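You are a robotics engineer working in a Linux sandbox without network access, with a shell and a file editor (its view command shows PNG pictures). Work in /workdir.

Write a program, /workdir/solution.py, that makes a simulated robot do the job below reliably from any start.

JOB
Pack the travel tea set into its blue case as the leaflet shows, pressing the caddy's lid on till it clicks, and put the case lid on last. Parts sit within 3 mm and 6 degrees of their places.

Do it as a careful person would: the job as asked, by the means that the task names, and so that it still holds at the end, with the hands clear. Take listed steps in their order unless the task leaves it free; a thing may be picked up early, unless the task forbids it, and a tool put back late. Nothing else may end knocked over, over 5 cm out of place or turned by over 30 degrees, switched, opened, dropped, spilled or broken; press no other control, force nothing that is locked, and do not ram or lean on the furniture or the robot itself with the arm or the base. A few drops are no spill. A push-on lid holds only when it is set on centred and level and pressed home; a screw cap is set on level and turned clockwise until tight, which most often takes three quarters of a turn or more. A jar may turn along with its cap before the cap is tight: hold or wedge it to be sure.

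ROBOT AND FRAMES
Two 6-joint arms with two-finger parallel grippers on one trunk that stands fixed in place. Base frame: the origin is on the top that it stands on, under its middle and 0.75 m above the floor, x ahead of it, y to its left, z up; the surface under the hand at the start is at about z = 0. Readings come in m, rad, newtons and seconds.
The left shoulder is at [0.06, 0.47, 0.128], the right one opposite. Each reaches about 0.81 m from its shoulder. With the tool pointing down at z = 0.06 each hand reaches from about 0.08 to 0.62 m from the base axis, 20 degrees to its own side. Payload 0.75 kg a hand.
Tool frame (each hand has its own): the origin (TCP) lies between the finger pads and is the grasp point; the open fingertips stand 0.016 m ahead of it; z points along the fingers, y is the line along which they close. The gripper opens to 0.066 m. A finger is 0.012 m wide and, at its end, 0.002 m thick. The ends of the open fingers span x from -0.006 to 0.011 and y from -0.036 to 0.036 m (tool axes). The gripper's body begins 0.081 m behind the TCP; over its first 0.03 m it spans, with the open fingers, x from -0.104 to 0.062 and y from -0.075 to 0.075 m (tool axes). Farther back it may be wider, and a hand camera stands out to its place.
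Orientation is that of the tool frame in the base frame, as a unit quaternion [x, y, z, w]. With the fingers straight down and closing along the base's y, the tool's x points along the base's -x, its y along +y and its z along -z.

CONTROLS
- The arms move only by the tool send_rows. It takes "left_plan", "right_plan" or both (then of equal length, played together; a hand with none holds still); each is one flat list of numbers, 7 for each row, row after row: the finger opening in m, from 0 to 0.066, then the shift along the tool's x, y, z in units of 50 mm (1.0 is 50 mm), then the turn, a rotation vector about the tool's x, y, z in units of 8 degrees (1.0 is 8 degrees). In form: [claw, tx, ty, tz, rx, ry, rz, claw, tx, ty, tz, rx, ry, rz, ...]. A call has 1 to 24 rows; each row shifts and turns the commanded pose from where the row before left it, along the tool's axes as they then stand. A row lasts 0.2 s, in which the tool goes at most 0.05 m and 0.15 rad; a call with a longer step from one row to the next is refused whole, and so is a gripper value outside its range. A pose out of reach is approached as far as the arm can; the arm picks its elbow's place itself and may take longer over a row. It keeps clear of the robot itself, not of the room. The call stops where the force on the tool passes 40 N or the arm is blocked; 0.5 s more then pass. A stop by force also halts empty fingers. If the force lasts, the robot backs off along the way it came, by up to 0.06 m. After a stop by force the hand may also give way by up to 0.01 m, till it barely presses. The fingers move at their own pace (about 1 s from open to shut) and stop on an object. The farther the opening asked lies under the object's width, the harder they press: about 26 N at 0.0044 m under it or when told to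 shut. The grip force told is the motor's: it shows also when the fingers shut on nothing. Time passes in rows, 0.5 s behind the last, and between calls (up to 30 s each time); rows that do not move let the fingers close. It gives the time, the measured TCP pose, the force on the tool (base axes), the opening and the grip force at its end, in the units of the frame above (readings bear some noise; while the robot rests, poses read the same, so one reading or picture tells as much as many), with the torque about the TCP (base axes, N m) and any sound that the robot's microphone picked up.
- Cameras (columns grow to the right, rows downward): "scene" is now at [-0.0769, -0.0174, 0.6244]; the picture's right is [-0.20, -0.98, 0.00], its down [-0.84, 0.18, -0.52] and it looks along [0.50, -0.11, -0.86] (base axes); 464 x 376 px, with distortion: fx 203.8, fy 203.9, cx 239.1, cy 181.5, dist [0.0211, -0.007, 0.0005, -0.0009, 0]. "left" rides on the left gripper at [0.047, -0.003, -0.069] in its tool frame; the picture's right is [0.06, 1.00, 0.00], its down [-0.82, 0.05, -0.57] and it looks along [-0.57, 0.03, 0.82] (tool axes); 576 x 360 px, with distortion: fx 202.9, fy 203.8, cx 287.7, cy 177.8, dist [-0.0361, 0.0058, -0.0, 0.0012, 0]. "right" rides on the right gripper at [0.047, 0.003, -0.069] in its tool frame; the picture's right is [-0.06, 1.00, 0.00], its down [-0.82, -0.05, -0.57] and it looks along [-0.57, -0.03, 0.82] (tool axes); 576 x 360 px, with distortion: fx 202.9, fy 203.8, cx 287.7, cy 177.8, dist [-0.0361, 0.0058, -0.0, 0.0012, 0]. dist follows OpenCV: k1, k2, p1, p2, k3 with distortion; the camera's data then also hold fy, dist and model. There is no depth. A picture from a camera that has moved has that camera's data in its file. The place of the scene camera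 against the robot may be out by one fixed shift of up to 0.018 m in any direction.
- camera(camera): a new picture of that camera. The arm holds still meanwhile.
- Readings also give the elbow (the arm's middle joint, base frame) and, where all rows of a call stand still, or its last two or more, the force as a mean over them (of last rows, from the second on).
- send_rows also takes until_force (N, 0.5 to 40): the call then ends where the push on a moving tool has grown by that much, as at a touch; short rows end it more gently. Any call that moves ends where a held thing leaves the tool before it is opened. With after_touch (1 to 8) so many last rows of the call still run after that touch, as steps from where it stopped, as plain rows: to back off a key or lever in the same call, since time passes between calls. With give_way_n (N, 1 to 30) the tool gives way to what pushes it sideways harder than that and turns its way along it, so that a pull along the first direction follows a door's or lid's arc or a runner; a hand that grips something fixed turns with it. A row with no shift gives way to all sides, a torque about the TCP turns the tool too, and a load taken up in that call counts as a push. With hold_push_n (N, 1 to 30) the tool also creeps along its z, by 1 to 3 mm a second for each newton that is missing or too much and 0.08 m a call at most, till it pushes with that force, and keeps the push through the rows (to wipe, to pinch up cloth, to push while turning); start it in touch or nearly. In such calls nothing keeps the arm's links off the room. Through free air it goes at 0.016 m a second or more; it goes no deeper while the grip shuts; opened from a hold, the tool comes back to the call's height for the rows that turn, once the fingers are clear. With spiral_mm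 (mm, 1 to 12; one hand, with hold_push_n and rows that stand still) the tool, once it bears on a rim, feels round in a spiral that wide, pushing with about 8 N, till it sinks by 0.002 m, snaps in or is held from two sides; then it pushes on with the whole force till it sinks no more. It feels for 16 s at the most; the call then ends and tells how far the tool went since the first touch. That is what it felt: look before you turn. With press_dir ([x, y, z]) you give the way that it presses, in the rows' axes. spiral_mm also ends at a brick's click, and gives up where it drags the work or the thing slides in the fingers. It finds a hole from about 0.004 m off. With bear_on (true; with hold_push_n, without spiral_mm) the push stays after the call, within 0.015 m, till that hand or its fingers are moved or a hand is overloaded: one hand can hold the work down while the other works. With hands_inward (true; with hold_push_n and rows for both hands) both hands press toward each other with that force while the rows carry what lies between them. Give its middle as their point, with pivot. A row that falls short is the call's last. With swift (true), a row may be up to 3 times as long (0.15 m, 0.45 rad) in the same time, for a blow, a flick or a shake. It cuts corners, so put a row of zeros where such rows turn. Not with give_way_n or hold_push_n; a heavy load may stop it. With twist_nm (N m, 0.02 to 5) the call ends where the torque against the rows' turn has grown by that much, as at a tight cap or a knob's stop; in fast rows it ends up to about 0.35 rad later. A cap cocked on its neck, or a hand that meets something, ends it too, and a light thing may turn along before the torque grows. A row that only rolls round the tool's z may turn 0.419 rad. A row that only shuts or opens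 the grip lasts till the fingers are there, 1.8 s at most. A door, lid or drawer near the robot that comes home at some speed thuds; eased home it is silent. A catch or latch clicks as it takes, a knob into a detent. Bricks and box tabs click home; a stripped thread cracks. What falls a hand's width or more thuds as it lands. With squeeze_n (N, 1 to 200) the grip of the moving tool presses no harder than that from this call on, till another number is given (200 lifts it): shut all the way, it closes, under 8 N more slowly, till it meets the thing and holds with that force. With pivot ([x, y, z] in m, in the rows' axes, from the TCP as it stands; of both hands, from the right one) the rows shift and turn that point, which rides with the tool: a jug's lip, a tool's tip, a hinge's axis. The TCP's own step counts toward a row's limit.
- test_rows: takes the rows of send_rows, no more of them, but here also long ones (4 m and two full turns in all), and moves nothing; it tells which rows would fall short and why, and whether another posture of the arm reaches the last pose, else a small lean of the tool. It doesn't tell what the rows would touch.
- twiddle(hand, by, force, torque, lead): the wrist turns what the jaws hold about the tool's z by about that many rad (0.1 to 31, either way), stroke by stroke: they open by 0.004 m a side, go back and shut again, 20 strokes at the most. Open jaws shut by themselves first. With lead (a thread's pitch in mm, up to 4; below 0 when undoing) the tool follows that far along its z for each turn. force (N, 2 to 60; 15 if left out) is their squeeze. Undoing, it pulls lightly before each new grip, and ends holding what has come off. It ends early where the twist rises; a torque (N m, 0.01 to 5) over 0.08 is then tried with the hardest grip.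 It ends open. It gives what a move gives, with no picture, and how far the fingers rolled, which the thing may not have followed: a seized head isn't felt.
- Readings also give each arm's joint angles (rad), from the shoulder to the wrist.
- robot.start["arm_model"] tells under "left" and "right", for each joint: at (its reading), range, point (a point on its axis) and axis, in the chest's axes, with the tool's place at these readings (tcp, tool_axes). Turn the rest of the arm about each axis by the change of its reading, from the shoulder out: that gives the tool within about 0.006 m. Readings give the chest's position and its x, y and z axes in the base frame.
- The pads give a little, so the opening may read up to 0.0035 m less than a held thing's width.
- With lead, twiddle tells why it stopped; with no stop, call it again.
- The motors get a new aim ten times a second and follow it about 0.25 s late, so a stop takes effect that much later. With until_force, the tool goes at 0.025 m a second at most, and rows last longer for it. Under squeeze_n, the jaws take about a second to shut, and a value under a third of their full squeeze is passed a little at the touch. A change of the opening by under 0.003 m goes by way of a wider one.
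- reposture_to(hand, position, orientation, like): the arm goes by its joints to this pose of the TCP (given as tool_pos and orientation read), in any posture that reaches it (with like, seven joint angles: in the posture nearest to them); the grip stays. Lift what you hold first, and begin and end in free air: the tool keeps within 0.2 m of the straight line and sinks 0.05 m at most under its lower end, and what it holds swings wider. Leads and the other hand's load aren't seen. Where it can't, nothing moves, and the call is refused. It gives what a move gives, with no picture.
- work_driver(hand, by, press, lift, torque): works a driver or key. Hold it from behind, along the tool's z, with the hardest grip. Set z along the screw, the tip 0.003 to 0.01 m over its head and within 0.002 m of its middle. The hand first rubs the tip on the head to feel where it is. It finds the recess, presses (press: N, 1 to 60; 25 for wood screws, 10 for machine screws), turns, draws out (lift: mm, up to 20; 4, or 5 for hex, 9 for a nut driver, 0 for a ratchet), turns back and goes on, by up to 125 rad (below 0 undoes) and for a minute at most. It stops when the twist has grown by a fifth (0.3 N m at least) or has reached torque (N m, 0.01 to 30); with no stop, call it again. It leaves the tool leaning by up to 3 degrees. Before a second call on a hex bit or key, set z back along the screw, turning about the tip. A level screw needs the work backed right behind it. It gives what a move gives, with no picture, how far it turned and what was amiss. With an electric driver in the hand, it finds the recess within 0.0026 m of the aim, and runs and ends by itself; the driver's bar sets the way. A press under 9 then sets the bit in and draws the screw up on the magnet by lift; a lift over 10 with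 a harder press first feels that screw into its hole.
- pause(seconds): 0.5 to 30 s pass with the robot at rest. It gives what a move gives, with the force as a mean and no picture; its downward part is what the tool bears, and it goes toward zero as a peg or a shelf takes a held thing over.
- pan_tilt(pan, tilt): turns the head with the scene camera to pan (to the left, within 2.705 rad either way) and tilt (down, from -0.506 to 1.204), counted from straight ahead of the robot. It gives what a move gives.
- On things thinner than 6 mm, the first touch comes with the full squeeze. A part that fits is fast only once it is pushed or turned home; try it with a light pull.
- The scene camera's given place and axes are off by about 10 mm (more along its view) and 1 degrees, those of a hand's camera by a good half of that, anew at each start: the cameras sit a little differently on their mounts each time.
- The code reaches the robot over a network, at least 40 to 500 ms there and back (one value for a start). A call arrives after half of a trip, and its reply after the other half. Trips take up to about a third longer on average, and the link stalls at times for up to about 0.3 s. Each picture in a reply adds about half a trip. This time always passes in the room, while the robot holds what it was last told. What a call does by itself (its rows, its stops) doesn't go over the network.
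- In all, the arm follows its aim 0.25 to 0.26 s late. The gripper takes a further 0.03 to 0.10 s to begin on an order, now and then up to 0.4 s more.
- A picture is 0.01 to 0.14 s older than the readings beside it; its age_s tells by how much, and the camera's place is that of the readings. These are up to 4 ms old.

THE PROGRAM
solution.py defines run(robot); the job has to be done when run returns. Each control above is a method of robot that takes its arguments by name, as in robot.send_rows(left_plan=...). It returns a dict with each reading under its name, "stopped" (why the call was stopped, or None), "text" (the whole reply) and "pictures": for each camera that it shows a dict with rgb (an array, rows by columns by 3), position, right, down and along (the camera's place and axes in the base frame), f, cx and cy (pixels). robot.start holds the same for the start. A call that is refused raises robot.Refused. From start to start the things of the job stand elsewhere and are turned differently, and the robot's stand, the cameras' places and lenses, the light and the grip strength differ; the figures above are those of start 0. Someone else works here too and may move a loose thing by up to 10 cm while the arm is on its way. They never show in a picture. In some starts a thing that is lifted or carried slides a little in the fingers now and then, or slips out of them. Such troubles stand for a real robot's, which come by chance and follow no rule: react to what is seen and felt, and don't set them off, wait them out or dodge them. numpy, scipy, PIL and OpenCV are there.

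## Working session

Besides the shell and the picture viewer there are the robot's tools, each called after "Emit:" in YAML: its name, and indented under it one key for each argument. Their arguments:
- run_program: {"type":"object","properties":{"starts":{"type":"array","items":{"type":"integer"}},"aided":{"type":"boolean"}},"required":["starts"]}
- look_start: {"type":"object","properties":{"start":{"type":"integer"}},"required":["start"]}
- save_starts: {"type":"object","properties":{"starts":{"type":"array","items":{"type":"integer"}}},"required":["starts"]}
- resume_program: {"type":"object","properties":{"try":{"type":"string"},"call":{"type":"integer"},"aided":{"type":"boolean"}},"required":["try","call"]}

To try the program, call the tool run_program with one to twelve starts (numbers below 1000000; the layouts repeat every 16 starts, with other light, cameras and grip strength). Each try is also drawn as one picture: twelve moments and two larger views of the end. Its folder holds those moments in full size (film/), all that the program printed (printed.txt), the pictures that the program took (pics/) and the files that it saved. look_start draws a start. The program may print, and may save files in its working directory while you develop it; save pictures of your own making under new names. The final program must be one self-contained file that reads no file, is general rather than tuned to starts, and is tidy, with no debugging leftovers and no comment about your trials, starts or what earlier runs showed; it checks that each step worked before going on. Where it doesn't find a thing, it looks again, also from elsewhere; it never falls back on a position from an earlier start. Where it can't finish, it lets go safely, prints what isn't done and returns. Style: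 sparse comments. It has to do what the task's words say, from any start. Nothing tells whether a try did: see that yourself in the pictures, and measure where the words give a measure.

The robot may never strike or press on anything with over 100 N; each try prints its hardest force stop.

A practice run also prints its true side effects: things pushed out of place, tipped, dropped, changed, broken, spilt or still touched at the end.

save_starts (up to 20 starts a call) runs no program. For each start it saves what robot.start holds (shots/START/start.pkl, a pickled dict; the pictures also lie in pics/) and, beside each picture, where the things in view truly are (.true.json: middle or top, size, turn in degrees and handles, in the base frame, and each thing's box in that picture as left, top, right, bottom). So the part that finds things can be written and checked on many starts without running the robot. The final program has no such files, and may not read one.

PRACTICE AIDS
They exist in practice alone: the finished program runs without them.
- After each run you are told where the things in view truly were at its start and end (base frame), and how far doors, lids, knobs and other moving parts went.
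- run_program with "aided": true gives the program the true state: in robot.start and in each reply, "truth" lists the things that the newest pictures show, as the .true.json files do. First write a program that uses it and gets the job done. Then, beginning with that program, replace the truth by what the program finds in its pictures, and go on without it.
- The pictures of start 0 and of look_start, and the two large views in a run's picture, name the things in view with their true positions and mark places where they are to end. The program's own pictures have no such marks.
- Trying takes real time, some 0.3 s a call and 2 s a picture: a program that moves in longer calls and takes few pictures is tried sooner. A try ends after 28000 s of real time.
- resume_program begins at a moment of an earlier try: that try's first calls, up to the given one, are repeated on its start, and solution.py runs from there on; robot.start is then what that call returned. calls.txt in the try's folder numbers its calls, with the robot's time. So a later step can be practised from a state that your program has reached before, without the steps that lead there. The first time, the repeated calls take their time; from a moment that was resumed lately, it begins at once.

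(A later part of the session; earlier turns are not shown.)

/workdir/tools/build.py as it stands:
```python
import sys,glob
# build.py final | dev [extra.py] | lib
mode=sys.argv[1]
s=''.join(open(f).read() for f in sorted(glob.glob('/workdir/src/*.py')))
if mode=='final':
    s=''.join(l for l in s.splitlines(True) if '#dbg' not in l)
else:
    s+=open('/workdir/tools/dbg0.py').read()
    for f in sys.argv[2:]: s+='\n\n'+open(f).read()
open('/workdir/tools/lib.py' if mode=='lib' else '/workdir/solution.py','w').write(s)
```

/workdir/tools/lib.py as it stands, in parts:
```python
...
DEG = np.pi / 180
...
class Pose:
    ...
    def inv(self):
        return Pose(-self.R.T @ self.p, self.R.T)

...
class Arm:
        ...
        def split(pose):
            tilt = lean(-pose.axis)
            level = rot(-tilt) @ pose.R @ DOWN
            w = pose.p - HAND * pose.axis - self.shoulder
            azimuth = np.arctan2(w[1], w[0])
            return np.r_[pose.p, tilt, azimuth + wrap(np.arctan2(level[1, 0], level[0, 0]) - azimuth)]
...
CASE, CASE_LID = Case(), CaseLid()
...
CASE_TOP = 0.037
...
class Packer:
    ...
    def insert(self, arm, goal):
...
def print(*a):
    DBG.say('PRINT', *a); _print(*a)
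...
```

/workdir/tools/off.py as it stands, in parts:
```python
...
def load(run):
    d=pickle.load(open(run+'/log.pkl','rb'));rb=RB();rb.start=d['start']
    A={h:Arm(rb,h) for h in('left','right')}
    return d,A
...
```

```bash
cd /workdir && cat src/30_shapes.py src/40_vision.py; ls runs | tail -30; cat tools/vun.py
```

```text
# ---------------------------------------------------------------- shapes

ANGLES = np.arange(40) * 2 * np.pi / 40
RING = np.stack([np.cos(ANGLES), np.sin(ANGLES), 0 * ANGLES], -1)
AROUND = np.cross(UP, RING)


def circle(r, z, x=0.0, y=0.0):
    return np.c_[RING * r + [x, y, z], AROUND]


def segment(a, b, spacing=4 * MM):
    a, b = np.asarray(a, float), np.asarray(b, float)
    count = int(norm(b - a) / spacing + 0.77) or 1
    return np.c_[a + (np.arange(count)[:, None] + 0.5) / count * (b - a), np.tile(unit(b - a), (count, 1))]


def rectangle(half, z, spacing=8 * MM):
    ends = [(sx * half[0], sy * half[1], z) for sx, sy in ((1, 1), (-1, 1), (-1, -1), (1, -1), (1, 1))]
    return np.vstack([segment(a, b, spacing) for a, b in zip(ends, ends[1:])])


def corners(half, bottom, top, spacing):
    return np.vstack([segment((x, y, bottom), (x, y, top), spacing) for x in (-half[0], half[0]) for y in (-half[1], half[1])])


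def rod_edges(a, b, radius, eye):
    side = radius * unit(np.cross(b - a, eye - a))
    return np.vstack([segment(a + s, b + s, 3 * MM) for s in (side, -side)])


def rod_distance(points, a, b, radius):
    along = np.clip((points - a) @ (b - a) / norm(b - a) ** 2, 0, 1)
    return norm(points - a - along[..., None] * (b - a), axis=-1) - radius


def box_distance(points, half, bottom, top):
    d = np.abs(points - [0, 0, (top + bottom) / 2]) - [half[0], half[1], (top - bottom) / 2]
    return norm(np.maximum(d, 0), axis=-1) + np.minimum(d.max(-1), 0)


class Round:
    """A turned part; its origin is the middle of its base. Measures are (radius, height) in mm."""

    def __init__(self, name, section, rings, paint):
        self.name = name
        self.section = np.array(section, float) * MM
        self.radius, self.height = self.section.max(0)
        self.middle = UP * self.height / 2
        self.bound = np.hypot(self.radius, self.height / 2)
        self.rings = np.vstack([circle(r * MM, z * MM) for r, z in rings])
        self.top, self.foot = self.rings[:len(RING), :3], self.radius * RING[::5]
        self.paint = [(colour, np.vstack([circle(r * MM, z * MM)[::3, :3] for r, z in at])) for colour, at in paint]
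        self.hull = np.vstack([circle(r, z)[::2, :3] for r, z in self.section if r > 0])
        r, z = np.meshgrid(np.arange(0, 70, 0.25), np.arange(-40, 110, 0.25), indexing="ij")
        body = np.zeros(r.shape, np.uint8)
        cv2.fillPoly(body, [np.round((np.array(section)[:, ::-1] + [40, 0]) * 4).astype(np.int32)], 1)
        self.table = (cv2.distanceTransform(1 - body, cv2.DIST_L2, 5) - cv2.distanceTransform(body, cv2.DIST_L2, 5)) * MM / 4

    def edges(self, eye):
        out = [self.rings]
        for (r0, z0), (r1, z1) in zip(self.section, self.section[1:]):
            if z1 - z0 > 4 * MM:
                cosine = (r0 + (r1 - r0) / (z1 - z0) * (eye[2] - z0)) / max(np.hypot(*eye[:2]), 1e-6)
                for sign in (-1, 1) if abs(cosine) < 0.95 else ():
                    way = rot_z(np.arctan2(eye[1], eye[0]) + sign * np.arccos(cosine))[:, 0]
                    out.append(segment(r0 * way + z0 * UP, r1 * way + z1 * UP))
        return np.vstack(out)

    def distance(self, points):
        i = np.hypot(points[..., 0], points[..., 1]) * 4000
        j = points[..., 2] * 4000 + 160
        ic, jc = np.minimum(i, 279), np.clip(j, 0, 599)
        return self.table[(ic + 0.5).astype(int), (jc + 0.5).astype(int)] + np.hypot(i - ic, j - jc) / 4000


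class Teapot(Round):
    """The spout points along x."""
    SPOUT = np.array([28.0, 0, 34]) * MM, np.array([38.5, 0, 54]) * MM, 3.5 * MM

    def __init__(self, *args):
        super().__init__(*args)
        self.bound += 12 * MM
        self.body, self.hull = self.hull, np.vstack([self.hull, self.SPOUT[1] + 3.5 * MM * RING[::5]])

    def spout_edges(self, eye):
        root, tip, radius = self.SPOUT
        mouth = circle(radius, 0)[::3].reshape(-1, 2, 3) @ rot(lean(unit(tip - root))).T + [tip, 0 * tip]
        return np.vstack([rod_edges(root, tip, radius, eye), mouth.reshape(-1, 6)])

    def edges(self, eye):
        return np.vstack([super().edges(eye), self.spout_edges(eye)])

    def distance(self, points):
        return np.minimum(super().distance(points), rod_distance(points, *self.SPOUT))


class Case:
    """The origin is the middle of the insert's top; y runs along the case."""
    name = "case"
    POCKETS = np.array([[31.2, 66.3, 29.7], [35.1, -70.1, 23.7], [36.1, -4.9, 22.2],
                        [-37.1, 66.3, 22.2], [-37.1, -2.9, 22.2], [-37.1, -70.1, 22.2]]) * MM
    INSERT, BASE = np.array([69.4, 103.6]) * MM, np.array([74, 108]) * MM
    FLOOR, LEDGE, BOTTOM = -19.6 * MM, -10.2 * MM, -28 * MM
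    middle, bound = np.zeros(3), 0.135

    def __init__(self):
        rims = [circle(r, z, x, y) for x, y, r in self.POCKETS for z in (0, self.FLOOR)]
        self.lines = np.vstack(rims + [rectangle(self.INSERT, 0), rectangle(self.INSERT, self.LEDGE), rectangle(self.BASE, self.BOTTOM),
                                       corners(self.BASE, self.BOTTOM + 2 * MM, self.LEDGE - 2 * MM, 1.5 * MM)])
        self.hull = np.vstack([rectangle(self.BASE, self.BOTTOM), rectangle(self.INSERT, 0)])[:, :3]
        grid = np.array([(x, y, 0) for x in np.linspace(-0.063, 0.063, 9) for y in np.linspace(-0.097, 0.097, 13)])
        self.paint = [("dark", np.vstack([circle(r / 2, self.FLOOR, x, y)[::4, :3] for x, y, r in self.POCKETS])),
                      ("beige", grid[self.distance(grid - [0, 0, 5 * MM]) < -4 * MM])]

    def edges(self, eye):
        return self.lines

    def distance(self, points):
        d = np.minimum(box_distance(points, self.INSERT, self.BOTTOM, 0), box_distance(points, self.BASE, self.BOTTOM, self.LEDGE))
        for x, y, r in self.POCKETS:
            d = np.maximum(d, np.minimum(r - np.hypot(points[..., 0] - x, points[..., 1] - y), points[..., 2] - self.FLOOR))
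        return d


class CaseLid:
    """The origin is the middle of its open underside; the handle runs along y."""
    name = "case lid"
    HALF, TOP, BAR_HEIGHT, BAR_HALF, BAR_RADIUS = Case.BASE, 86.8 * MM, 112.6 * MM, 38 * MM, 6 * MM
    BLOOM = 0.7 * MM  # the dark box looks that much smaller than it is
    middle, bound, height = UP * 0.055, 0.145, 0.119

    def __init__(self):
        half, top = self.HALF - self.BLOOM, self.TOP - self.BLOOM
        self.body = half, 0, top
        self.lines = np.vstack([rectangle(half, 0, 0.012), rectangle(half, top), corners(*self.body, 3 * MM)])
        self.bar = np.array([0, -self.BAR_HALF, self.BAR_HEIGHT]), np.array([0, self.BAR_HALF, self.BAR_HEIGHT]), self.BAR_RADIUS
        self.hull, self.foot = self.lines[:, :3], rectangle(self.HALF, 0, 0.07)[:, :3]
        self.paint = [("blue", np.vstack([rectangle(self.HALF * s, z, 0.03)[:, :3] for s, z in ((0.85, self.TOP), (0.55, self.TOP), (1, 0.045))])),
                      ("not blue", rectangle(self.HALF + 0.015, 0, 0.03)[:, :3]),
                      ("tan", segment(*self.bar[:2])[:, :3] + self.BAR_RADIUS * UP)]

    def edges(self, eye):
        return np.vstack([self.lines, rod_edges(*self.bar, eye)])

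    def distance(self, points):
        return np.minimum(box_distance(points, *self.body), rod_distance(points, *self.bar))


class Slab:
    """A flat board; the origin is the middle of its face."""
    middle = np.zeros(3)

    def __init__(self, name, half, thickness, colour):
        self.name, self.half, self.thickness = name, np.array(half), thickness
        self.bound = norm(half)
        self.lines = rectangle(self.half, 0, 0.012)
        self.hull = self.lines[:, :3]
        self.paint = [(colour, rectangle(self.half - 0.008, 0, 0.04)[:, :3]),
                      ("not " + colour, rectangle(self.half + 0.012, 0, 0.04)[:, :3])]

    def edges(self, eye):
        return self.lines

    def distance(self, points):
        return box_distance(points, self.half, -self.thickness, 0)


class Post:
    """A part of the robot's own body."""

    def __init__(self, a, b, radius):
        self.rod = np.array(a, float), np.array(b, float), radius
        self.middle, self.bound = (self.rod[0] + b) / 2, norm(self.rod[0] - b) / 2 + radius

    def distance(self, points):
        return rod_distance(points, *self.rod)


class Group:
    """The case with what is packed in it; the members' poses are in the case's frame."""
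    name, middle, bound, hull = "case", np.zeros(3), 0.15, Case().hull

    def __init__(self, members):
        self.members = members
        self.paint = [(colour, m.pose(spots)) for m in members for colour, spots in m.shape.paint]

    def edges(self, eye):
        parts = [(m.pose, m.shape.edges(m.pose.inv()(eye))) for m in self.members]
        return np.vstack([np.c_[pose(e[:, :3]), e[:, 3:] @ pose.R.T] for pose, e in parts])

    def distance(self, points):
        return np.min([m.distance(points) for m in self.members], 0)


CUP = Round("cup", [(0, 0), (18.5, 0), (20.6, 4), (22.7, 40), (19.7, 40), (16.5, 4), (0, 4)],
            [(22.7, 40), (19.7, 40), (20.6, 4)],
            [("mint", [(21, 40), (22, 33)]), ("not mint", [(17.4, 15)]), ("mint", [(10, 0)])])
TEAPOT = Teapot("teapot", [(0, 0), (26, 0), (28.4, 4), (28.5, 40), (26, 56), (23, 56), (22.5, 3.6), (0, 3.6)],
                [(26, 56), (23, 56), (28.3, 3.8)],
                [("mint", [(24.5, 56), (27.2, 48)]), ("not mint", [(22.6, 25)]), ("mint", [(14, 0)])])
STRAINER = Round("strainer", [(0, 0), (20.5, 0), (21, 36), (25.5, 36), (25.5, 47), (23.5, 47), (23.5, 37), (20, 37), (19.5, 2), (0, 2)],
                 [(25.5, 47), (23.5, 47), (25.5, 36), (19.9, 2.3)], [("steel", [(24.5, 47), (21.5, 37), (20, 25), (10, 2)])])
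TEAPOT_LID = Round("teapot lid", [(0, 0), (21.5, 0), (21.5, 7), (26, 7), (26, 9.5), (7, 12.5), (7.9, 24.7), (5.8, 27), (0, 27)],
                   [(26.5, 9.5), (8.1, 24.7), (6, 27)], [("mint", [(22, 10.2), (14, 11.4), (3, 27)])])
CADDY = Round("caddy", [(0, 0), (22.5, 0), (22.5, 52), (20.5, 52), (20.5, 62), (0, 62)],
              [(19.4, 62), (20.5, 52), (22.5, 52), (22.5, 0.5)], [("red", [(22.5, 8), (22.5, 25), (22.5, 47)]), ("tea", [(8, 62), (15, 62)])])
CADDY_LID = Round("caddy lid", [(0, 0), (23, 0), (23, 14), (22, 15), (0, 15)],
                  [(22.6, 14.6), (23, 0)], [("gold", [(8, 15), (17, 15), (23, 8)])])
CASE, CASE_LID = Case(), CaseLid()
BOARD = Slab("board", (0.145, 0.32), 0.009, "beige")
LEAFLET = Slab("leaflet", (0.153, 0.21), 0.02, "paper")


class Thing:
    """A shape at a pose. Doubt is how far its turn about its own axis may be off."""

    def __init__(self, shape, pose, score=0.0, doubt=0.0):
        self.shape, self.pose, self.score, self.doubt = shape, pose, score, doubt
        self.support, self.covariance = 0.0, None

    def at(self, pose):
        return Thing(self.shape, pose, self.score, self.doubt)

    @property
    def middle(self):
        return self.pose(self.shape.middle)

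    @property
    def hull(self):
        return self.pose(self.shape.hull)

    def distance(self, points):
        return self.shape.distance((points - self.pose.p) @ self.pose.R)


def pieces(things):
    """The things, with groups taken apart."""
    return [piece for t in things
            for piece in ([m.at(t.pose @ m.pose) for m in t.shape.members] if isinstance(t.shape, Group) else [t])]


# ---------------------------------------------------------------- vision

BOARD_TOP = 0.009
SURE, PLAIN = 0.25, 0.4
RESTING = (0.01, 0.01, 0.004, 0.2, 0.2, 0.2)
SIGHT_STEPS = np.r_[np.arange(1.5, 30, 1.5), np.arange(30, 200, 2.5)] * MM


def in_sight(points, view, things):
    """Which points the picture shows, with the fingers and these things in the way."""
    seen = view.shows(view.project(points))
    rays = unit(view.pose.p - points)
    for thing in pieces(things):
        offset = thing.middle - points
        along = (offset * rays).sum(1)
        bound = thing.shape.bound
        near = np.flatnonzero(seen & (along > -bound) & ((offset ** 2).sum(1) - along ** 2 < bound ** 2))
        if len(near):
            steps = np.maximum(along[near] - bound, 0)[:, None] + SIGHT_STEPS[SIGHT_STEPS < 2 * bound]
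            seen[near] = thing.distance(points[near, None] + steps[..., None] * rays[near, None]).min(1) > -0.7 * MM
    return seen


def outline(thing, view, others, lines=None):
    """The thing's visible edge points, their pixels and the edges' normals in the picture."""
    edges = (lines or thing.shape.edges)(thing.pose.inv()(view.pose.p))
    points, tangents = thing.pose(edges[:, :3]), edges[:, 3:] @ thing.pose.R.T
    seen = in_sight(points, view, [thing, *others])
    points, tangents = points[seen], tangents[seen]
    uv = view.project(points)
    along = unit(view.project(points + 1e-4 * tangents) - uv)
    return points, uv, np.stack([-along[:, 1], along[:, 0]], -1)


def doubled(n):
    return np.stack([n[..., 0] ** 2 - n[..., 1] ** 2, 2 * n[..., 0] * n[..., 1]], -1)


def edge_offsets(view, uv, normals, reach):
    """How far along each normal the nearest clear edge lies, and how clear it is (0 to 1)."""
    s = np.arange(-reach - 1.5, reach + 1.6, 0.5)
    profile = sample(view.light, uv[:, None] + normals[:, None] * s[:, None])
    (slope, contrast), s = steepness(profile[:, 2:], profile[:, :-2]), s[1:-1]
    clarity = contrast ** 2 / (contrast ** 2 + view.grain ** 2)
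    peaks = (slope[:, 1:-1] >= slope[:, 2:]) & (slope[:, 1:-1] >= slope[:, :-2])
    merit = peaks * (clarity * contrast ** 0.3 * np.exp(-(s / reach) ** 2))[:, 1:-1]
    i, k = np.arange(len(uv)), merit.argmax(1) + 1
    a, b, c = slope[i, k - 1], slope[i, k], slope[i, k + 1]
    offsets = s[k] + np.clip(0.25 * (a - c) / np.minimum(a - 2 * b + c, -1e-9), -0.25, 0.25)
    facing = (sample(view.edge_map, uv + normals * offsets[:, None]) * doubled(normals)).sum(1)
    return offsets, clarity[i, k] * peaks[i, k - 1] * ramp(facing / (0.01 + clarity[i, k]), 0.0, 0.4)


def fit(thing, views, others=(), spread=(0.02, 0.02, 0.02, 0.4, 0.4, 0.4), reaches=(6, 4, 3, 2, 1.5, 1.5), play=0.6):
    """Draws the shape onto the edges in the views. Each view may be off by about play pixels."""
    start, middle = thing.pose, thing.middle
    prior = np.diag(np.r_[1 / np.array(spread, float) ** 2, np.full(2 * len(views), 1 / play ** 2)])
    x = np.zeros(len(prior))
    for reach in reaches:
        J, offsets, weights = [], [], []
        for k, view in enumerate(views):
            points, uv, normals = outline(thing, view, others)
            if len(points):
                gain = np.stack([((view.project(points + 1e-5 * e) - uv) * normals).sum(1) / 1e-5 for e in np.eye(3)], -1)
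                offset, clarity = edge_offsets(view, uv + x[6 + 2 * k:8 + 2 * k], normals, reach)
                rows = np.zeros((len(points), len(x)))
                rows[:, :3], rows[:, 3:6], rows[:, 6 + 2 * k:8 + 2 * k] = gain, np.cross(points - thing.middle, gain), normals
                J.append(rows), offsets.append(offset), weights.append(clarity)
        if not J:
            return Thing(thing.shape, start)
        J, offsets, weights = np.vstack(J), np.concatenate(offsets), np.concatenate(weights)
        step = np.zeros(len(x))
        for _ in range(4):
            misfit = offsets - J @ step
            robust = weights / (1 + (misfit / (0.25 * reach + 0.1)) ** 2) / (0.5 + 0.25 * reach) ** 2
            information = J.T * robust @ J
            step = np.linalg.solve(information + prior, J.T * robust @ offsets - prior @ x)
        x += step
        R = rot(x[3:6]) @ start.R
        thing = thing.at(Pose(middle + x[:3] - R @ thing.shape.middle, R))
    thing.support = weights @ np.exp(-((offsets - J @ step) / 0.6) ** 2)
    thing.score = thing.support / (len(weights) + 10)
    thing.covariance = np.linalg.inv(information + prior)[:6, :6]
    return thing
020_start42
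020_start43
020_start44
020_start50
020_start52
020_start56
021_start1008
021_start1009
021_start1010
021_start1011
021_start1012
021_start1013
021_start1014
021_start1015
022_start1008
022_start1012
022_start1014
022_start1015
022_start20
022_start21
022_start42
022_start52
023_start1016
023_start1017
023_start1018
023_start1019
023_start1020
023_start1021
023_start1022
023_start1023
# vun.py prefix: for unaided runs, measures the packed parts against the case in the program's last pictures before the lid; sheet in v/a.png
import sys,json,re;sys.path.insert(0,'/workdir/tools')
from off import *
from multiprocessing import Pool
class FA:
    beige=np.array([0.04,-0.21])
    def true_tool(s,q): return q
    def true_mount(s): return Pose()
    def finger_mask(s,v):
        m=np.zeros(v.rgb.shape[:2],bool);m[235:,:]=True;return m
def view(f):
    p=json.load(open(f[:-3]+'json'));p['rgb']=cv2.imread(f)[...,::-1].copy()
    return View(p,FA(),Arm.given_pose(p))
def nominal():
    P=Case.POCKETS;F=Case.FLOOR
    at=lambda s,k,dz=0,yaw=0:Thing(s,upright(*P[k,:2],F+dz*MM,yaw))
    return [at(TEAPOT,0,0,-np.pi/2),at(STRAINER,0,20),at(TEAPOT_LID,0,60),*[at(CUP,k) for k in(2,3,4,5)],at(CADDY,1,0,np.pi),at(CADDY_LID,1,52)]
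def one(r):
    N=nominal();G=Group([Thing(CASE,Pose()),*N]);best=[]
    for f in sorted(glob.glob(r+'/pics/*_[lr]*.png'))[::-1][:32]:
        j=json.load(open(f[:-3]+'json'));c=np.array(j['position'])
        if c[2]<0.17 or c[2]>0.3 or norm(c[:2]-[0.35,-0.04])>0.2: continue
        v=view(f);cand=[]
        for y in(-0.09,-0.04,0.01):
            t=Thing(G,upright(0.35,y,CASE_TOP));off=grid(0.025,3*MM)
            m=edge_match(t,[v],[],off)+0.3*colour_match(t,[v],[],off);cand.append((m.max(),t.at(t.pose.shifted(off[m.argmax()]))))
        t=fit(leaders(cand,1)[0],[v],[],(0.02,0.02,0.02,0.07,0.07,0.1),(8,6,4,3,2,1.5,1.5),play=0.01)
        gold=colour_match(pieces([t])[-1],[v],pieces([t])[:-1])[0]
        if t.score>0.3: best.append((t.score+gold,f,v,t))
    if not best: return r,None,None
    _,f,v,t=max(best,key=lambda b:b[0]);W=pieces([t])
    case=fit(W[0],[v],W[1:],(2*MM,2*MM,2*MM,.02,.02,.02),(3,2,1.5,1.5),play=0.01);v.pose=case.pose.inv()@v.pose;out=[]
    for p in N:
        oth=[Thing(CASE,Pose())]+[o for o in N if o is not p]
        s=measure([p],v,oth,(3*MM,3*MM,1.5*MM,0.01,0.01,0.1))
        if p.shape is STRAINER: continue
        d=(s.pose(2*p.shape.middle)-p.pose(2*p.shape.middle))*1000;txt='%s(%.1f,%.1f,%.1f'%(p.shape.name.replace('teapot','pot').replace(' ',''),*d)
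        if p.shape in(TEAPOT,CADDY):
            o=oriented(s,[v],oth);txt+=' y%.0f~%.0f'%(wrap(o.pose.yaw-p.pose.yaw)/DEG,o.doubt/DEG)
        out.append(txt+(' s%.2f)'%s.score if s.score<0.25 else ')'))
    im=np.clip(v.rgb*(130/np.percentile(v.rgb[:200],70)),0,255).astype(np.uint8)
    c=v.project(np.array([0,0,0.02]));im=cv2.getRectSubPix(im,(270,240),(float(c[0]),float(c[1])))
    return r,os.path.basename(f)+' '+' '.join(out),cv2.resize(im[::-1,::-1],None,fx=1.5,fy=1.5,interpolation=cv2.INTER_CUBIC)
if __name__=='__main__':
    R=Pool(2).map(one,sorted(sum([glob.glob('/workdir/runs/'+p+'*') for p in sys.argv[1:]],[])))
    for r,t,_ in R: print(r.split('/')[-1],t)
    R=[x for x in R if x[1]];sheet([x[2] for x in R],4,labels=[x[0].split('/')[-1] for x in R])
```

```bash
cd /workdir && python3 tools/vun.py 023 2>&1 | tail -12; cat runs/023_start1018/printed.txt; ls runs/023_start1018; tail -150 runs/023_start1018/calls.txt | head -30
```

```text
023_start1016 437_right.png pot(-0.1,-0.5,0.3 y2~164) potlid(0.3,1.8,-1.1) cup(1.0,0.1,-1.5) cup(1.2,0.4,-1.0) cup(0.2,0.8,-2.1) cup(0.6,0.4,-0.5) caddy(-1.7,-0.6,-0.4 y-63~179) caddylid(0.5,1.3,-0.1)
023_start1017 372_right.png pot(0.0,0.0,0.0 y0~180 s0.00) potlid(0.0,0.0,0.0 s0.00) cup(0.7,-1.1,-0.2 s0.23) cup(0.0,0.0,0.0 s0.00) cup(0.6,-0.3,0.0) cup(0.4,-0.0,-0.5) caddy(0.8,0.1,0.8 y-63~179) caddylid(0.4,1.1,-0.2)
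023_start1018 698_right.png pot(0.8,-2.2,0.0 y38~178) potlid(2.3,-0.8,0.8 s0.11) cup(1.1,1.1,-2.1) cup(1.0,0.4,-2.0) cup(1.2,0.9,-1.1) cup(0.2,1.0,-0.8) caddy(1.2,7.9,-1.1 y-10~6 s0.18) caddylid(1.4,7.3,-0.9 s0.24)
023_start1019 379_right.png pot(-0.4,-0.5,0.2 y1~176) potlid(-0.2,2.9,-1.3) cup(1.7,-0.1,-1.6) cup(0.8,1.2,-1.2) cup(-0.1,0.7,-1.5) cup(0.1,0.1,-0.4) caddy(-2.0,0.1,0.3 y-63~179) caddylid(-0.7,1.6,0.5)
023_start1020 388_right.png pot(0.9,-0.2,0.6 y-3~180) potlid(-0.2,1.5,-0.7) cup(1.6,0.4,-1.3) cup(0.9,1.0,-0.9) cup(0.9,-0.6,-2.2) cup(0.8,0.4,-0.6) caddy(-1.6,-0.4,-0.1 y-63~179) caddylid(-1.0,0.1,0.4)
023_start1021 384_right.png pot(0.0,-0.6,-0.0 y-1~172) potlid(1.4,0.7,-1.2) cup(0.7,0.5,-1.1) cup(-0.5,-0.1,-0.7) cup(1.1,-0.5,-1.7) cup(0.7,0.4,-0.4) caddy(-1.5,-0.2,0.0 y-63~179) caddylid(-0.6,0.9,0.5)
023_start1022 413_right.png pot(2.2,0.2,0.2 y106~166) potlid(1.1,0.1,-0.6) cup(1.0,-0.1,-0.5) cup(0.9,-1.6,-0.9) cup(0.7,-0.8,-2.7) cup(-0.1,-0.2,-0.7) caddy(3.9,-0.9,0.4 y-63~179) caddylid(0.9,-0.6,-1.1)
023_start1023 379_right.png pot(1.2,-0.3,-0.1 y9~160) potlid(1.4,-0.7,-1.4) cup(0.7,0.9,-1.2) cup(-0.4,0.4,-1.0) cup(0.1,-0.8,-2.5) cup(-0.1,-1.1,-0.9) caddy(3.5,-0.6,0.6 y-63~179) caddylid(0.6,-0.5,-0.5)
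the teapot is not where it was
the teapot is not where it was
the case lid has shifted too far in the fingers
the caddy lid is no longer seen in its place
the caddy lid is no longer seen in its place
the caddy lid is no longer seen in its place
the caddy lid is no longer seen in its place
the caddy lid is no longer seen in its place
the caddy lid is no longer seen in its place
the caddy lid is no longer seen in its place
the caddy lid is no longer seen in its place
the caddy lid is no longer seen in its place
the caddy lid is no longer seen in its place
the teapot lid is no longer seen in its place
the teapot lid is not where it was
the teapot lid is not to be found
the teapot lid is not to be found
Not packed: teapot lid, case lid
calls.txt
film
film.png
pics
printed.txt
solution.py
568 865.6 s send_rows
569 867.2 s send_rows
570 867.3 s camera
571 871.8 s send_rows
572 871.9 s camera
573 877.6 s send_rows
574 879.0 s send_rows
575 879.1 s camera
576 883.0 s send_rows
577 883.1 s camera
578 886.6 s send_rows
579 886.7 s camera
580 891.4 s send_rows
581 893.0 s send_rows
582 893.1 s camera
583 897.8 s send_rows
584 898.0 s camera
585 902.5 s send_rows
586 902.6 s camera
587 908.3 s send_rows
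588 909.9 s send_rows
589 910.0 s camera
590 913.1 s send_rows
591 913.2 s camera
592 916.8 s send_rows
593 916.9 s camera
594 921.6 s send_rows
595 923.0 s send_rows
596 923.1 s camera
597 928.9 s send_rows
```

View /workdir/v/a.png

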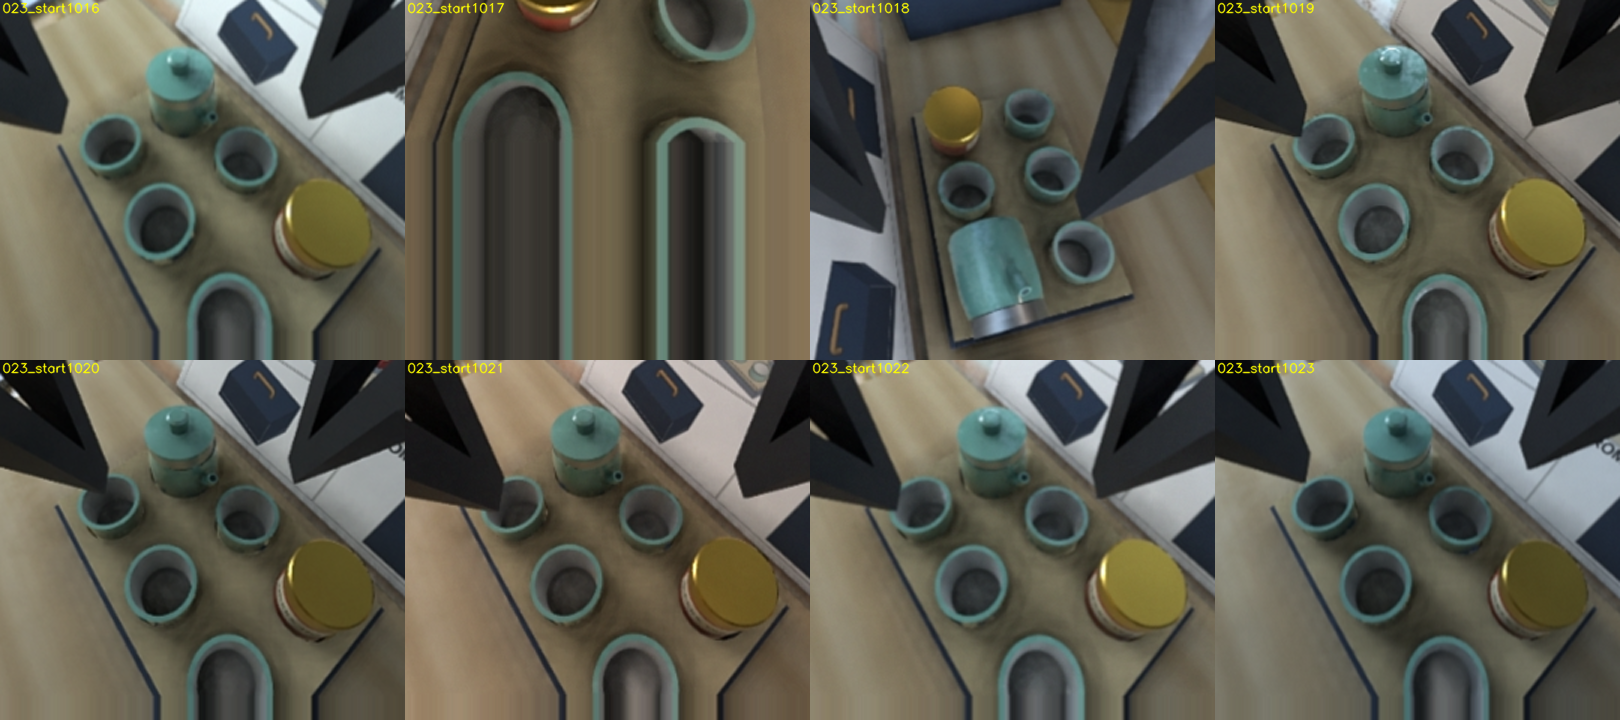

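```bash
cd /workdir && cat tools/dbg0.py | head -120; for r in runs/020_start*; do echo == $r; grep -n -A9 "plan.*case lid" $r/debug.txt | cut -c1-220 | head -24; done 2>/dev/null | head -120
```

```text
import pickle, time, traceback
np.set_printoptions(suppress=True, linewidth=200, precision=1, floatmode='fixed')
class _Dbg:
    def __init__(s): s.log = []; s.tag = ''; s.truth = None; s.calls = []; s.on = True; s.fits = []; s.lines = []; s.t = 0; s.worlds = []; s.states = {}; s.offset = 0; s.start = None
    def view(s, v, pic):
        if not s.on: return
        v.n = len(s.log)
        s.log.append(dict(h=v.arm.name, tag=s.tag, pic={**pic, 'rgb': None, 'png': cv2.imencode('.png', np.asarray(pic['rgb']))[1]}, cal=v.arm.calibration.copy(), beige=v.arm.beige, width=v.arm.width, truth=s.truth, t=v.arm.reply['t']))
    def sent(s, arm, rows, opt):
        s.t = arm.reply['t']
        s.calls.append(dict(h=arm.name, n=len(rows), opt=opt, q=arm.q, p=arm.pose.p, F=arm.force, w=arm.width, t=arm.reply['t'], tag=s.tag, stopped=arm.reply['stopped'], text=arm.reply['text']))
        extra = arm.reply['text'].split('head pan')[-1].split('\n')[1:]
        extra = [e for e in extra if 'force on the tool changed' not in e]
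        if extra: s.say('   TEXT', ' | '.join(extra)[:330])
        if arm.reply.get('truth'): s.truth = arm.reply['truth']
    def reply(s, r):
        if 'heard' in r.get('text', ''): s.say('   CAMTEXT', r['text'][-200:])
        if r.get('truth'): s.truth = r['truth']
    def say(s, *a):
        if s.on: s.lines.append('%4.0f ' % s.t + ' '.join('%.2f' % x if isinstance(x, float) else str(x) for x in a))
    def pk(s, t): return [(o.shape.name, o.pose.p, o.pose.R) for o in pieces(t)]
    def seen(s, arm, what, before, after, view, others):
        if not s.on: return
        s.fits.append(dict(n=view.n, what=what, before=s.pk([before]), after=s.pk([after]), others=s.pk([o for o in others if o not in ROBOT]), score=after.score))
        d = after.pose.minus(before.pose); d[:3] = after.middle - before.middle
        x = view.tool.inv() @ after.pose
        s.say(f'  #{view.n} {what} {after.shape.name} s={after.score:.2f} n={after.support:.0f}', d[:3] * 1000, d[3:] / DEG, *([x(HANDLING[after.shape].contact * UP) * 1000] if what == 'hand' else []))
    def plan(s, pk, part, plan):
        t = part.pose @ plan.grip; g = (pk.case.pose if plan.direct else Pose()) @ plan.goal @ plan.grip
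        yaw = lambda T: round(np.degrees(np.arctan2(-T.R[1, 0], -T.R[0, 0])))
        s.say(f'PLAN {part.shape.name} at', part.pose.p * 1000, f'tilt {part.pose.tilt / DEG:.0f} {plan.arm.name} cost {plan.cost:.1f} pitch {np.degrees(np.arcsin(plan.grip.R[2, 0])):.0f} yaw {yaw(t)}->{yaw(g)}', 'direct' if plan.direct else 'RELAY')
    def world(s, pk): s.worlds.append(s.pk([o for o in pk.table.obstacles() if o not in ROBOT]))
    def spoil(s, target, shape, attempt): return target
    def checkpoint(s, pk):
        T = pk.table; f = lambda L: [(o.shape.name, o.pose.p, o.pose.R, o.doubt) for o in L]
        n = s.offset + len(s.calls) + len(s.log); s.say('checkpoint', n, T.to_do()[0].name)
        s.states[n] = dict(arms=[dict(calibration=a.calibration, beige=a.beige, slack=a.slack, mount=(a.mount.p, a.mount.R), q=a.q) for a in pk.arms], active=pk.arms.index(pk.active),
                           case=(T.case.pose.p, T.case.pose.R), board=f([T.board]), fixed=f(T.fixed[len(ROBOT):]), loose=f(T.loose), packed=f(T.packed))
    def restore(s, pk, st):
        SH = {x.name: x for x in ORDER + [BOARD, LEAFLET]}; T = pk.table; g = lambda L: [Thing(SH[n], Pose(p, R), 0.5, d) for n, p, R, d in L]
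        for a, e in zip(pk.arms, st['arms']): a.calibration, a.beige, a.slack, a.q = e['calibration'], e['beige'], e['slack'], e['q']; a.opening = a.width = FULL_OPEN
        T.board = g(st['board'])[0]; T.fixed += g(st['fixed']); T.loose = g(st['loose']); T.packed = g(st['packed']); T.set_case(Pose(*st['case'])); pk.active = pk.arms[st['active']]
    def save(s, robot):
        open('debug.txt', 'w').write('\n'.join(s.lines) + '\n')
        pickle.dump(dict(log=s.log, start=s.start or dict(robot.start), states=s.states, calls=s.calls, fits=s.fits, worlds=s.worlds), open('log.pkl', 'wb'))
DBG = _Dbg()
_print = print
def print(*a):
    DBG.say('PRINT', *a); _print(*a)
_run = run
def run(robot):
    t0 = time.time()
    try: _run(robot)
    except Exception: print(traceback.format_exc()[-700:])
    print('real %.0f s, cpu %.0f s, %d pictures, %d calls, t=%.0f' % (time.time() - t0, time.process_time(), len(DBG.log), len(DBG.calls), DBG.t))
    DBG.save(robot)
== runs/020_start39
== runs/020_start41
== runs/020_start42
== runs/020_start43
== runs/020_start44
== runs/020_start50
== runs/020_start52
== runs/020_start56
```

```bash
cd /workdir && cat tools/off.py tools/resume.py tools/vlid.py; cat tools/tplan.py | head -60; ls shots | head -40
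```

```text
# offline helpers
import sys,pickle,glob,os,time,subprocess
sys.path.insert(0,'/workdir/tools')
subprocess.run(['python3','/workdir/tools/build.py','lib'])
from lib import *
import builtins;print=builtins.print
import lib
DBG.on=False
class RB: pass
NAMES={'green tea cup':CUP,'green travel teapot':TEAPOT,'steel tea strainer':STRAINER,'green teapot lid':TEAPOT_LID,'red tea caddy':CADDY,'gold caddy lid':CADDY_LID,'blue case lid':CASE_LID,'tea set case':CASE}
def load(run):
    d=pickle.load(open(run+'/log.pkl','rb'));rb=RB();rb.start=d['start']
    A={h:Arm(rb,h) for h in('left','right')}
    return d,A
def mkview(A,e,cal=True):
    a=A[e['h']];a.width=e['width']
    if cal: a.calibration=e['cal'];a.beige=e.get('beige',a.beige)
    if e['pic']['rgb'] is None: e['pic']['rgb']=cv2.imdecode(e['pic']['png'],1)
    v=a.view_of(e['pic']);v.tag=e['tag'];return v
def draw(view,things,others=(),scale=3,crop=None,col=(255,0,255)):
    im=cv2.resize(view.rgb,None,fx=scale,fy=scale,interpolation=cv2.INTER_CUBIC)
    allp=[]
    for t in things:
        P,uv,n=outline(t,view,[o for o in list(things)+list(others) if o is not t]);allp.append(uv)
        for u in uv: cv2.circle(im,tuple(np.round(((u+.5)*scale-.5)*4).astype(int)),3,col,-1,cv2.LINE_AA,2)
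    if crop:
        uv=np.vstack(allp)
        if len(uv)==0: return np.zeros((crop,crop,3),np.uint8)
        c=(uv.min(0)+uv.max(0))/2*scale;s=int(np.ptp(uv,axis=0).max()*scale*1.3)+20
        im=cv2.resize(cv2.getRectSubPix(im,(s,s),tuple(map(float,c))),(crop,crop),interpolation=cv2.INTER_AREA)
    return im
def sheet(ims,cols,out='v/a.png',labels=None):
    ims=[np.ascontiguousarray(i) for i in ims]
    if labels:
        for i,l in zip(ims,labels): cv2.putText(i,l,(2,12),0,0.42,(255,255,0),1,cv2.LINE_AA)
    while len(ims)%cols: ims.append(ims[0]*0)
    cv2.imwrite('/workdir/'+out,np.vstack([np.hstack(ims[i:i+cols]) for i in range(0,len(ims),cols)])[...,::-1])
SURV=[r for r in sorted(glob.glob('/workdir/runs/00[89]_*')) if os.path.exists(r+'/log.pkl')]
def survey(r):
    d,A=load(r);cal,p,yaw=pickle.load(open('/workdir/tools/survcal.pkl','rb'))[os.path.abspath(r)]
    for h in A: A[h].calibration,A[h].beige=cal[h]
    V=[mkview(A,e,False) for e in d['log']];case=upright(*p,yaw)
    tr=[t for t in d['start']['truth'] if t['name']=='tea set case'][0]['centre'];W=case@upright(tr[0],tr[1],0.037).inv()
    return d,A,V,Thing(CASE,case),W
def truths(T,W,upright_only=False):
    out=[]
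    for t in T:
        s=NAMES.get(t['name'])
        if s is None or s is CASE or (upright_only and t['tilt']>1): continue
        yaw=t['yaw']*DEG+(np.pi/2 if s is CASE_LID else 0);p=np.array(t['centre'],float)
        if s is TEAPOT: p=p-0.0065*rot_z(yaw)[:,0]
        p[2]=t['foot_top_z'][0] if t['tilt']<2 else p[2]-s.height/2
        o=Thing(s,W@upright(*p,yaw));o.tilt=t['tilt'];out.append(o)
    return out
def state(run,n=None):
    run=glob.glob('/workdir/runs/*'+run)[-1]
    d,A=load(run);rb=RB();rb.start=d['start'];pk=Packer(rb);DBG.restore(pk,d['states'][n or max(d['states'])]);return d,pk
# resume.py run call [extra.py]: dev build that goes on from a checkpoint
import sys,glob,subprocess
r=glob.glob('/workdir/runs/*'+sys.argv[1])[-1];n=int(sys.argv[2])
open('/tmp/res.py','w').write(f'''
def _run(robot):
    d = pickle.load(open({r+"/log.pkl"!r}, "rb")); DBG.start = d["start"]; DBG.offset = {n}
    class RB: start = d["start"]
    pk = Packer(RB)
    for a in pk.arms: a.robot = robot; a.take_in({{**d["start"], **robot.start}})
    DBG.restore(pk, d["states"][{n}])
    pk.work(); pk.finish(); print([s.name for s in pk.table.to_do()])
''')
subprocess.run(['python3','/workdir/tools/build.py','dev','/tmp/res.py']+sys.argv[3:])
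# vlid.py prefix: teapot and its lid against the case, in every picture that shows them packed (unaided runs)
import sys;sys.path.insert(0,'/workdir/tools')
from vun import *
def two(r):
    N=nominal();C=Thing(CASE,Pose());rows=[];y0=None
    for f in sorted(glob.glob(r+'/pics/*_[lr]*.png'))[::-1]:
        j=json.load(open(f[:-3]+'json'));c=np.array(j['position'])
        if c[2]<0.12 or c[2]>0.3 or norm(c[:2]-[0.35,-0.04])>0.22 or int(os.path.basename(f)[:3])<110: continue
        v=view(f);G=Group([C,*N[:3]]);cand=[]
        for y in(-0.09,-0.04,0.01):
            t=Thing(G,upright(0.35,y,CASE_TOP));off=grid(0.025,3*MM)
            m=edge_match(t,[v],[],off)+0.3*colour_match(t,[v],[],off);cand.append((m.max(),t.at(t.pose.shifted(off[m.argmax()]))))
        t=fit(leaders(cand,1)[0],[v],[],(0.02,0.02,0.02,0.07,0.07,0.1),(8,6,4,3,2,1.5,1.5),play=0.01)
        there=[p for p in N[3:] if colour_match(p.at(t.pose@p.pose),[v],pieces([t]))[0]>0.55]
        W=[p.at(t.pose@p.pose) for p in N[:3]+there]
        case=fit(Thing(CASE,t.pose),[v],W,(4*MM,4*MM,4*MM,.03,.03,.03),(4,3,2,1.5,1.5),play=0.01)
        if case.score<0.33 or case.support<60: continue
        v.pose=case.pose.inv()@v.pose;p=N[2]
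        s=measure([p],v,[C,*N[:2],*there],(3*MM,3*MM,0.5*MM,0.01,0.01,0.1))
        if s.score>0.4 and s.support>35: rows.append([int(os.path.basename(f)[:3]),case.score,s.score,*((s.pose(2*p.shape.middle)-p.pose(2*p.shape.middle))*1000)])
    return r,np.array(rows)
if __name__=='__main__':
    np.set_printoptions(precision=1,suppress=True,linewidth=200,floatmode='fixed')
    for r,R in Pool(2).map(two,sorted(sum([glob.glob('/workdir/runs/'+p+'*') for p in sys.argv[1:]],[]))):
        if len(R): m=np.median(R[:,3:],0);print(r.split('/')[-1],len(R),'median',m,'off %.1f'%norm(m[:2]),'sd',R[:,3:].std(0),'x',R[::-1,3][::max(1,len(R)//9)])
        else: print(r,'none')
# dry run of the planner on the survey data
import sys;sys.path.insert(0,'/workdir/tools')
from off import *
for r in SURV[int(sys.argv[1])::2]:
    d,A,V,case,W=survey(r);rb=RB();rb.start=d['start'];pk=Packer(rb);pk.arms=[A['right'],A['left']]
    pk.case=Thing(Group([Thing(CASE,Pose())]),case.pose);T=truths(d['start']['truth'],W)
    pk.board=Thing(BOARD,case.pose.shifted([-.05,-.03,-.028]));pk.fixed.append(Thing(LEAFLET,Pose(case.pose.p+[.182,-.02,.101],rot_y(-60*DEG))))
    for t in T:
        if t.tilt>1: t.pose=identify(t.shape,t.middle,V,[case]).pose
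        if t.shape is CADDY: t.pose=t.pose@upright(0,0,0,-np.pi/2)
        if t.shape is TEAPOT and t.tilt>1: t.pose=find_spout(t,V,[case])[0].pose
    pk.loose=T;cups=[pocket(k) for k in(2,3,4,5)];s=r[-8:];t0=time.time()
    steps=[(TEAPOT,lambda:[pocket(0,-np.pi/2)]),(STRAINER,lambda:[pk.on_top_of(TEAPOT,20*MM)]),(TEAPOT_LID,lambda:[pk.on_top_of(STRAINER,40*MM)]),*[(CUP,lambda k=k:cups[k:]) for k in range(4)],(CADDY,lambda:[pocket(1,np.pi)]),(CADDY_LID,lambda:[pk.on_top_of(CADDY,50.5*MM)]),(CASE_LID,lambda:[upright(0,0,Case.LEDGE)])]
    for shape,sl in steps:
        sl=sl();s+=' |'
        for k in range(4):
            part=pk.choose_cup(sl) if shape is CUP else next(t for t in pk.loose if t.shape is shape)
            try: p=pk.plan(part,sl[0])
            except Trouble as e: s+=' FAIL';break
            s+=' %s%.0f/%.0f%s'%(p.arm.name[0],np.degrees(np.arcsin(p.grip.R[2,0])),p.cost,'' if p.direct else '>')
            if p.direct: break
            part.pose=pk.case.pose@p.goal
        pk.loose.remove(part);pk.packed.append(part.at(sl[0]));pk.case=Thing(Group([Thing(CASE,Pose()),*pk.packed]),case.pose)
    print(s,'%.0fs'%(time.time()-t0),flush=True)
0
1
10
11
12
13
14
15
2
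3
4
5
6
7
8
9
```

```bash
cd /workdir && cat > tools/tlid.py <<'EOF'
# the lid's hang at the first look after the carry, in logged runs
import sys;sys.path.insert(0,'/workdir/tools')
from off import *
np.set_printoptions(precision=1,suppress=True,linewidth=200,floatmode='fixed')
for r in sorted(sum([glob.glob('/workdir/runs/'+p+'*') for p in sys.argv[1:]],[])):
    if not os.path.exists(r+'/log.pkl'): continue
    d=pickle.load(open(r+'/log.pkl','rb'));F=d['fits']
    pl=[l[5:].strip() for l in open(r+'/debug.txt') if 'PLAN case lid' in l]
    first=True;k=0
    for i,f in enumerate(F):
        if f['what']=='look' and f['after'][0][0]=='case lid': first=True
        if f['what']=='watch' and first and F[i+1]['what']=='case':
            first=False
            L=Pose(*f['after'][0][1:]);C=Pose(*F[i+1]['after'][0][1:]);H=Pose(*f['before'][0][1:]);P=Pose(*F[i-1]['before'][0][1:])
            loc=C.inv()@L;z=(loc(CASE_LID.foot)[:,2]+CASE_TOP)*1000
            print(r.split('/')[-1],'arm says %.1f  hand pic %.1f  watcher %.1f  min edge %.1f'%(P.p[2]*1000,H.p[2]*1000,(loc.p[2]+CASE_TOP)*1000,z.min()),'xy',loc.p[:2]*1000,'tilt %.1f'%(loc.tilt/DEG),pl[min(k,len(pl)-1)][12:100]);k+=1
EOF
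python3 tools/tlid.py 015 016 017 018 019 020
```

```text
015_start1 arm says 121.6  hand pic 121.6  watcher 122.5  min edge 120.0 xy [ 3.9 -0.2] tilt 1.3 d at [ 285.6 -320.4    8.4] tilt 0 right cost 0.9 pitch -9 yaw 66->90 direct
015_start11 arm says 122.6  hand pic 122.6  watcher 123.2  min edge 119.7 xy [ 4.1 -6.3] tilt 1.8 d at [ 306.9 -310.9    8.2] tilt 0 right cost 2.8 pitch -18 yaw 149->90 direct
015_start3 arm says 123.8  hand pic 123.9  watcher 125.1  min edge 123.8 xy [ 5.4 -5.8] tilt 0.7 d at [ 214.1 -299.3    7.4] tilt 0 right cost 1.1 pitch -9 yaw 164->91 direct
015_start9 arm says 122.6  hand pic 122.6  watcher 124.0  min edge 123.9 xy [1.2 2.2] tilt 0.1 d at [ 323.5 -299.1    8.2] tilt 0 right cost 1.0 pitch -9 yaw -78->91 direct
016_start13 arm says 120.4  hand pic 122.5  watcher 122.9  min edge 122.2 xy [ 5.9 -3.1] tilt 0.4 d at [ 298.2 -369.1    7.9] tilt 0 right cost 0.9 pitch -9 yaw 43->91 direct
016_start14 arm says 117.6  hand pic 117.7  watcher 117.9  min edge 115.4 xy [ 5.0 -3.3] tilt 1.3 d at [ 277.5 -303.2    7.8] tilt 0 right cost 1.0 pitch -9 yaw 148->90 direct
016_start18 arm says 119.5  hand pic 119.5  watcher 120.5  min edge 117.8 xy [-0.7 -1.2] tilt 1.4 d at [ 298.3 -281.6    8.3] tilt 0 right cost 0.8 pitch -9 yaw 0->90 direct
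016_start20 arm says 120.4  hand pic 120.5  watcher 121.2  min edge 119.6 xy [-0.4 -2.8] tilt 0.9 d at [ 257.9 -360.8    7.7] tilt 0 right cost 0.8 pitch -9 yaw -59->89 direct
016_start21 arm says 112.8  hand pic 112.7  watcher 114.4  min edge 111.5 xy [ 2.6 -1.6] tilt 1.5 d at [ 211.9 -191.5    8.1] tilt 0 right cost 2.9 pitch -18 yaw 1->90 direct
016_start26 arm says 116.4  hand pic 116.3  watcher 117.0  min edge 113.2 xy [ 2.9 -4.2] tilt 1.9 d at [ 290.5 -421.1    7.7] tilt 0 right cost 0.0 pitch 0 yaw 7->90 direct
016_start32 arm says 119.0  hand pic 119.2  watcher 120.0  min edge 117.8 xy [ 8.5 -5.8] tilt 1.1 d at [ 256.5 -351.6    7.7] tilt 0 right cost 0.9 pitch -9 yaw 149->89 direct
018_start24 arm says 120.9  hand pic 121.0  watcher 121.6  min edge 120.9 xy [-0.5 -0.1] tilt 0.4 d at [ 300.6 -271.2    8.3] tilt 0 right cost 2.9 pitch -18 yaw -68->91 direct
018_start28 arm says 121.5  hand pic 121.5  watcher 122.3  min edge 121.6 xy [0.7 2.6] tilt 0.5 d at [ 310.6 -362.3    7.9] tilt 0 right cost 0.6 pitch -9 yaw -17->88 direct
018_start28 arm says 117.1  hand pic 115.5  watcher 121.9  min edge 112.5 xy [ 1.2 -2.2] tilt 4.8 d at [ 341.8 -274.9   27.2] tilt 6 right cost 0.9 pitch 9 yaw 25->-92 direct
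018_start28 arm says 124.8  hand pic 120.1  watcher 121.9  min edge 116.8 xy [-5.6  5.2] tilt 3.0 d at [ 324.4 -272.4   27.1] tilt 13 right cost 2.7 pitch -9 yaw 20->88 direct
019_start29 arm says 122.3  hand pic 122.3  watcher 123.2  min edge 122.7 xy [ 2.0 -0.4] tilt 0.3 d at [ 298.5 -369.2    8.2] tilt 0 right cost 1.0 pitch -9 yaw 43->90 direct
019_start30 arm says 121.3  hand pic 121.3  watcher 123.0  min edge 120.9 xy [ 4.5 -2.5] tilt 1.1 d at [ 276.6 -303.6    8.2] tilt 0 right cost 1.0 pitch -9 yaw 148->91 direct
019_start31 arm says 121.6  hand pic 121.6  watcher 122.3  min edge 120.2 xy [ 2.4 -2.8] tilt 1.1 d at [ 257.9 -299.9    8.1] tilt 0 right cost 0.9 pitch -9 yaw 0->90 direct
019_start33 arm says 114.4  hand pic 114.4  watcher 115.2  min edge 111.4 xy [ 9.7 -3.9] tilt 2.0 d at [ 285.3 -321.0    8.4] tilt 0 right cost 0.9 pitch -9 yaw 67->90 direct
019_start38 arm says 114.8  hand pic 114.8  watcher 115.3  min edge 110.9 xy [ 4.2 -5.2] tilt 2.3 d at [ 306.1 -416.9    8.1] tilt 0 right cost 0.0 pitch 0 yaw 60->90 direct
019_start40 arm says 121.8  hand pic 121.9  watcher 122.7  min edge 122.2 xy [0.7 1.2] tilt 0.3 d at [ 300.4 -270.9    8.6] tilt 0 right cost 2.9 pitch -18 yaw -68->90 direct
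020_start39 arm says 122.0  hand pic 122.7  watcher 124.1  min edge 118.3 xy [ 3.9 -2.0] tilt 2.9 d at [ 315.0 -307.7   10.9] tilt 0 right cost 1.0 pitch -9 yaw 145->91 direct
020_start39 arm says 120.7  hand pic 120.6  watcher 122.2  min edge 119.8 xy [-0.1  2.9] tilt 1.8 d at [ 313.4 -294.0   10.7] tilt 0 right cost 1.0 pitch 9 yaw -37->-89 direct
020_start41 arm says 123.7  hand pic 123.8  watcher 122.9  min edge 121.9 xy [ 2.5 -0.7] tilt 0.5 d at [ 322.4 -298.9   11.0] tilt 0 right cost 1.0 pitch -9 yaw -78->90 direct
020_start42 arm says 112.2  hand pic 112.1  watcher 111.0  min edge 106.5 xy [ 0.6 -5.2] tilt 2.3 d at [ 289.8 -420.2    9.9] tilt 0 right cost 0.1 pitch 0 yaw 7->90 direct
020_start42 arm says 112.8  hand pic 112.8  watcher 111.8  min edge 107.3 xy [-1.5 -1.8] tilt 2.2 d at [348.3 -85.5  35.5] tilt 5 right cost 2.0 pitch 0 yaw -90->7 RELAY
020_start43 arm says 119.5  hand pic 119.5  watcher 119.2  min edge 116.1 xy [ 4.8 -2.8] tilt 1.6 d at [ 306.8 -311.2   10.7] tilt 0 right cost 2.8 pitch -18 yaw 149->90 direct
020_start43 arm says 116.5  hand pic 116.3  watcher 114.9  min edge 112.6 xy [ 6.0 -0.4] tilt 1.2 d at [352.1   9.6  31.6] tilt 4 right cost 2.6 pitch 18 yaw -92->-31 RELAY
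020_start44 arm says 122.2  hand pic 122.1  watcher 121.9  min edge 121.3 xy [-0.4  0.3] tilt 0.4 d at [ 309.7 -359.7   10.4] tilt 0 right cost 0.7 pitch -9 yaw -17->90 direct
020_start50 arm says 123.5  hand pic 123.3  watcher 122.7  min edge 121.4 xy [1.7 1.7] tilt 0.7 d at [ 297.5 -281.1   10.5] tilt 0 right cost 0.8 pitch -9 yaw 0->90 direct
020_start52 arm says 120.3  hand pic 120.5  watcher 119.4  min edge 118.5 xy [2.4 0.2] tilt 0.5 d at [ 257.4 -360.0   10.0] tilt 0 right cost 0.8 pitch -9 yaw -59->90 direct
020_start56 arm says 118.1  hand pic 118.1  watcher 118.1  min edge 117.0 xy [0.0 1.7] tilt 0.6 d at [ 299.6 -271.1   10.8] tilt 1 right cost 2.9 pitch -18 yaw -68->90 direct
```

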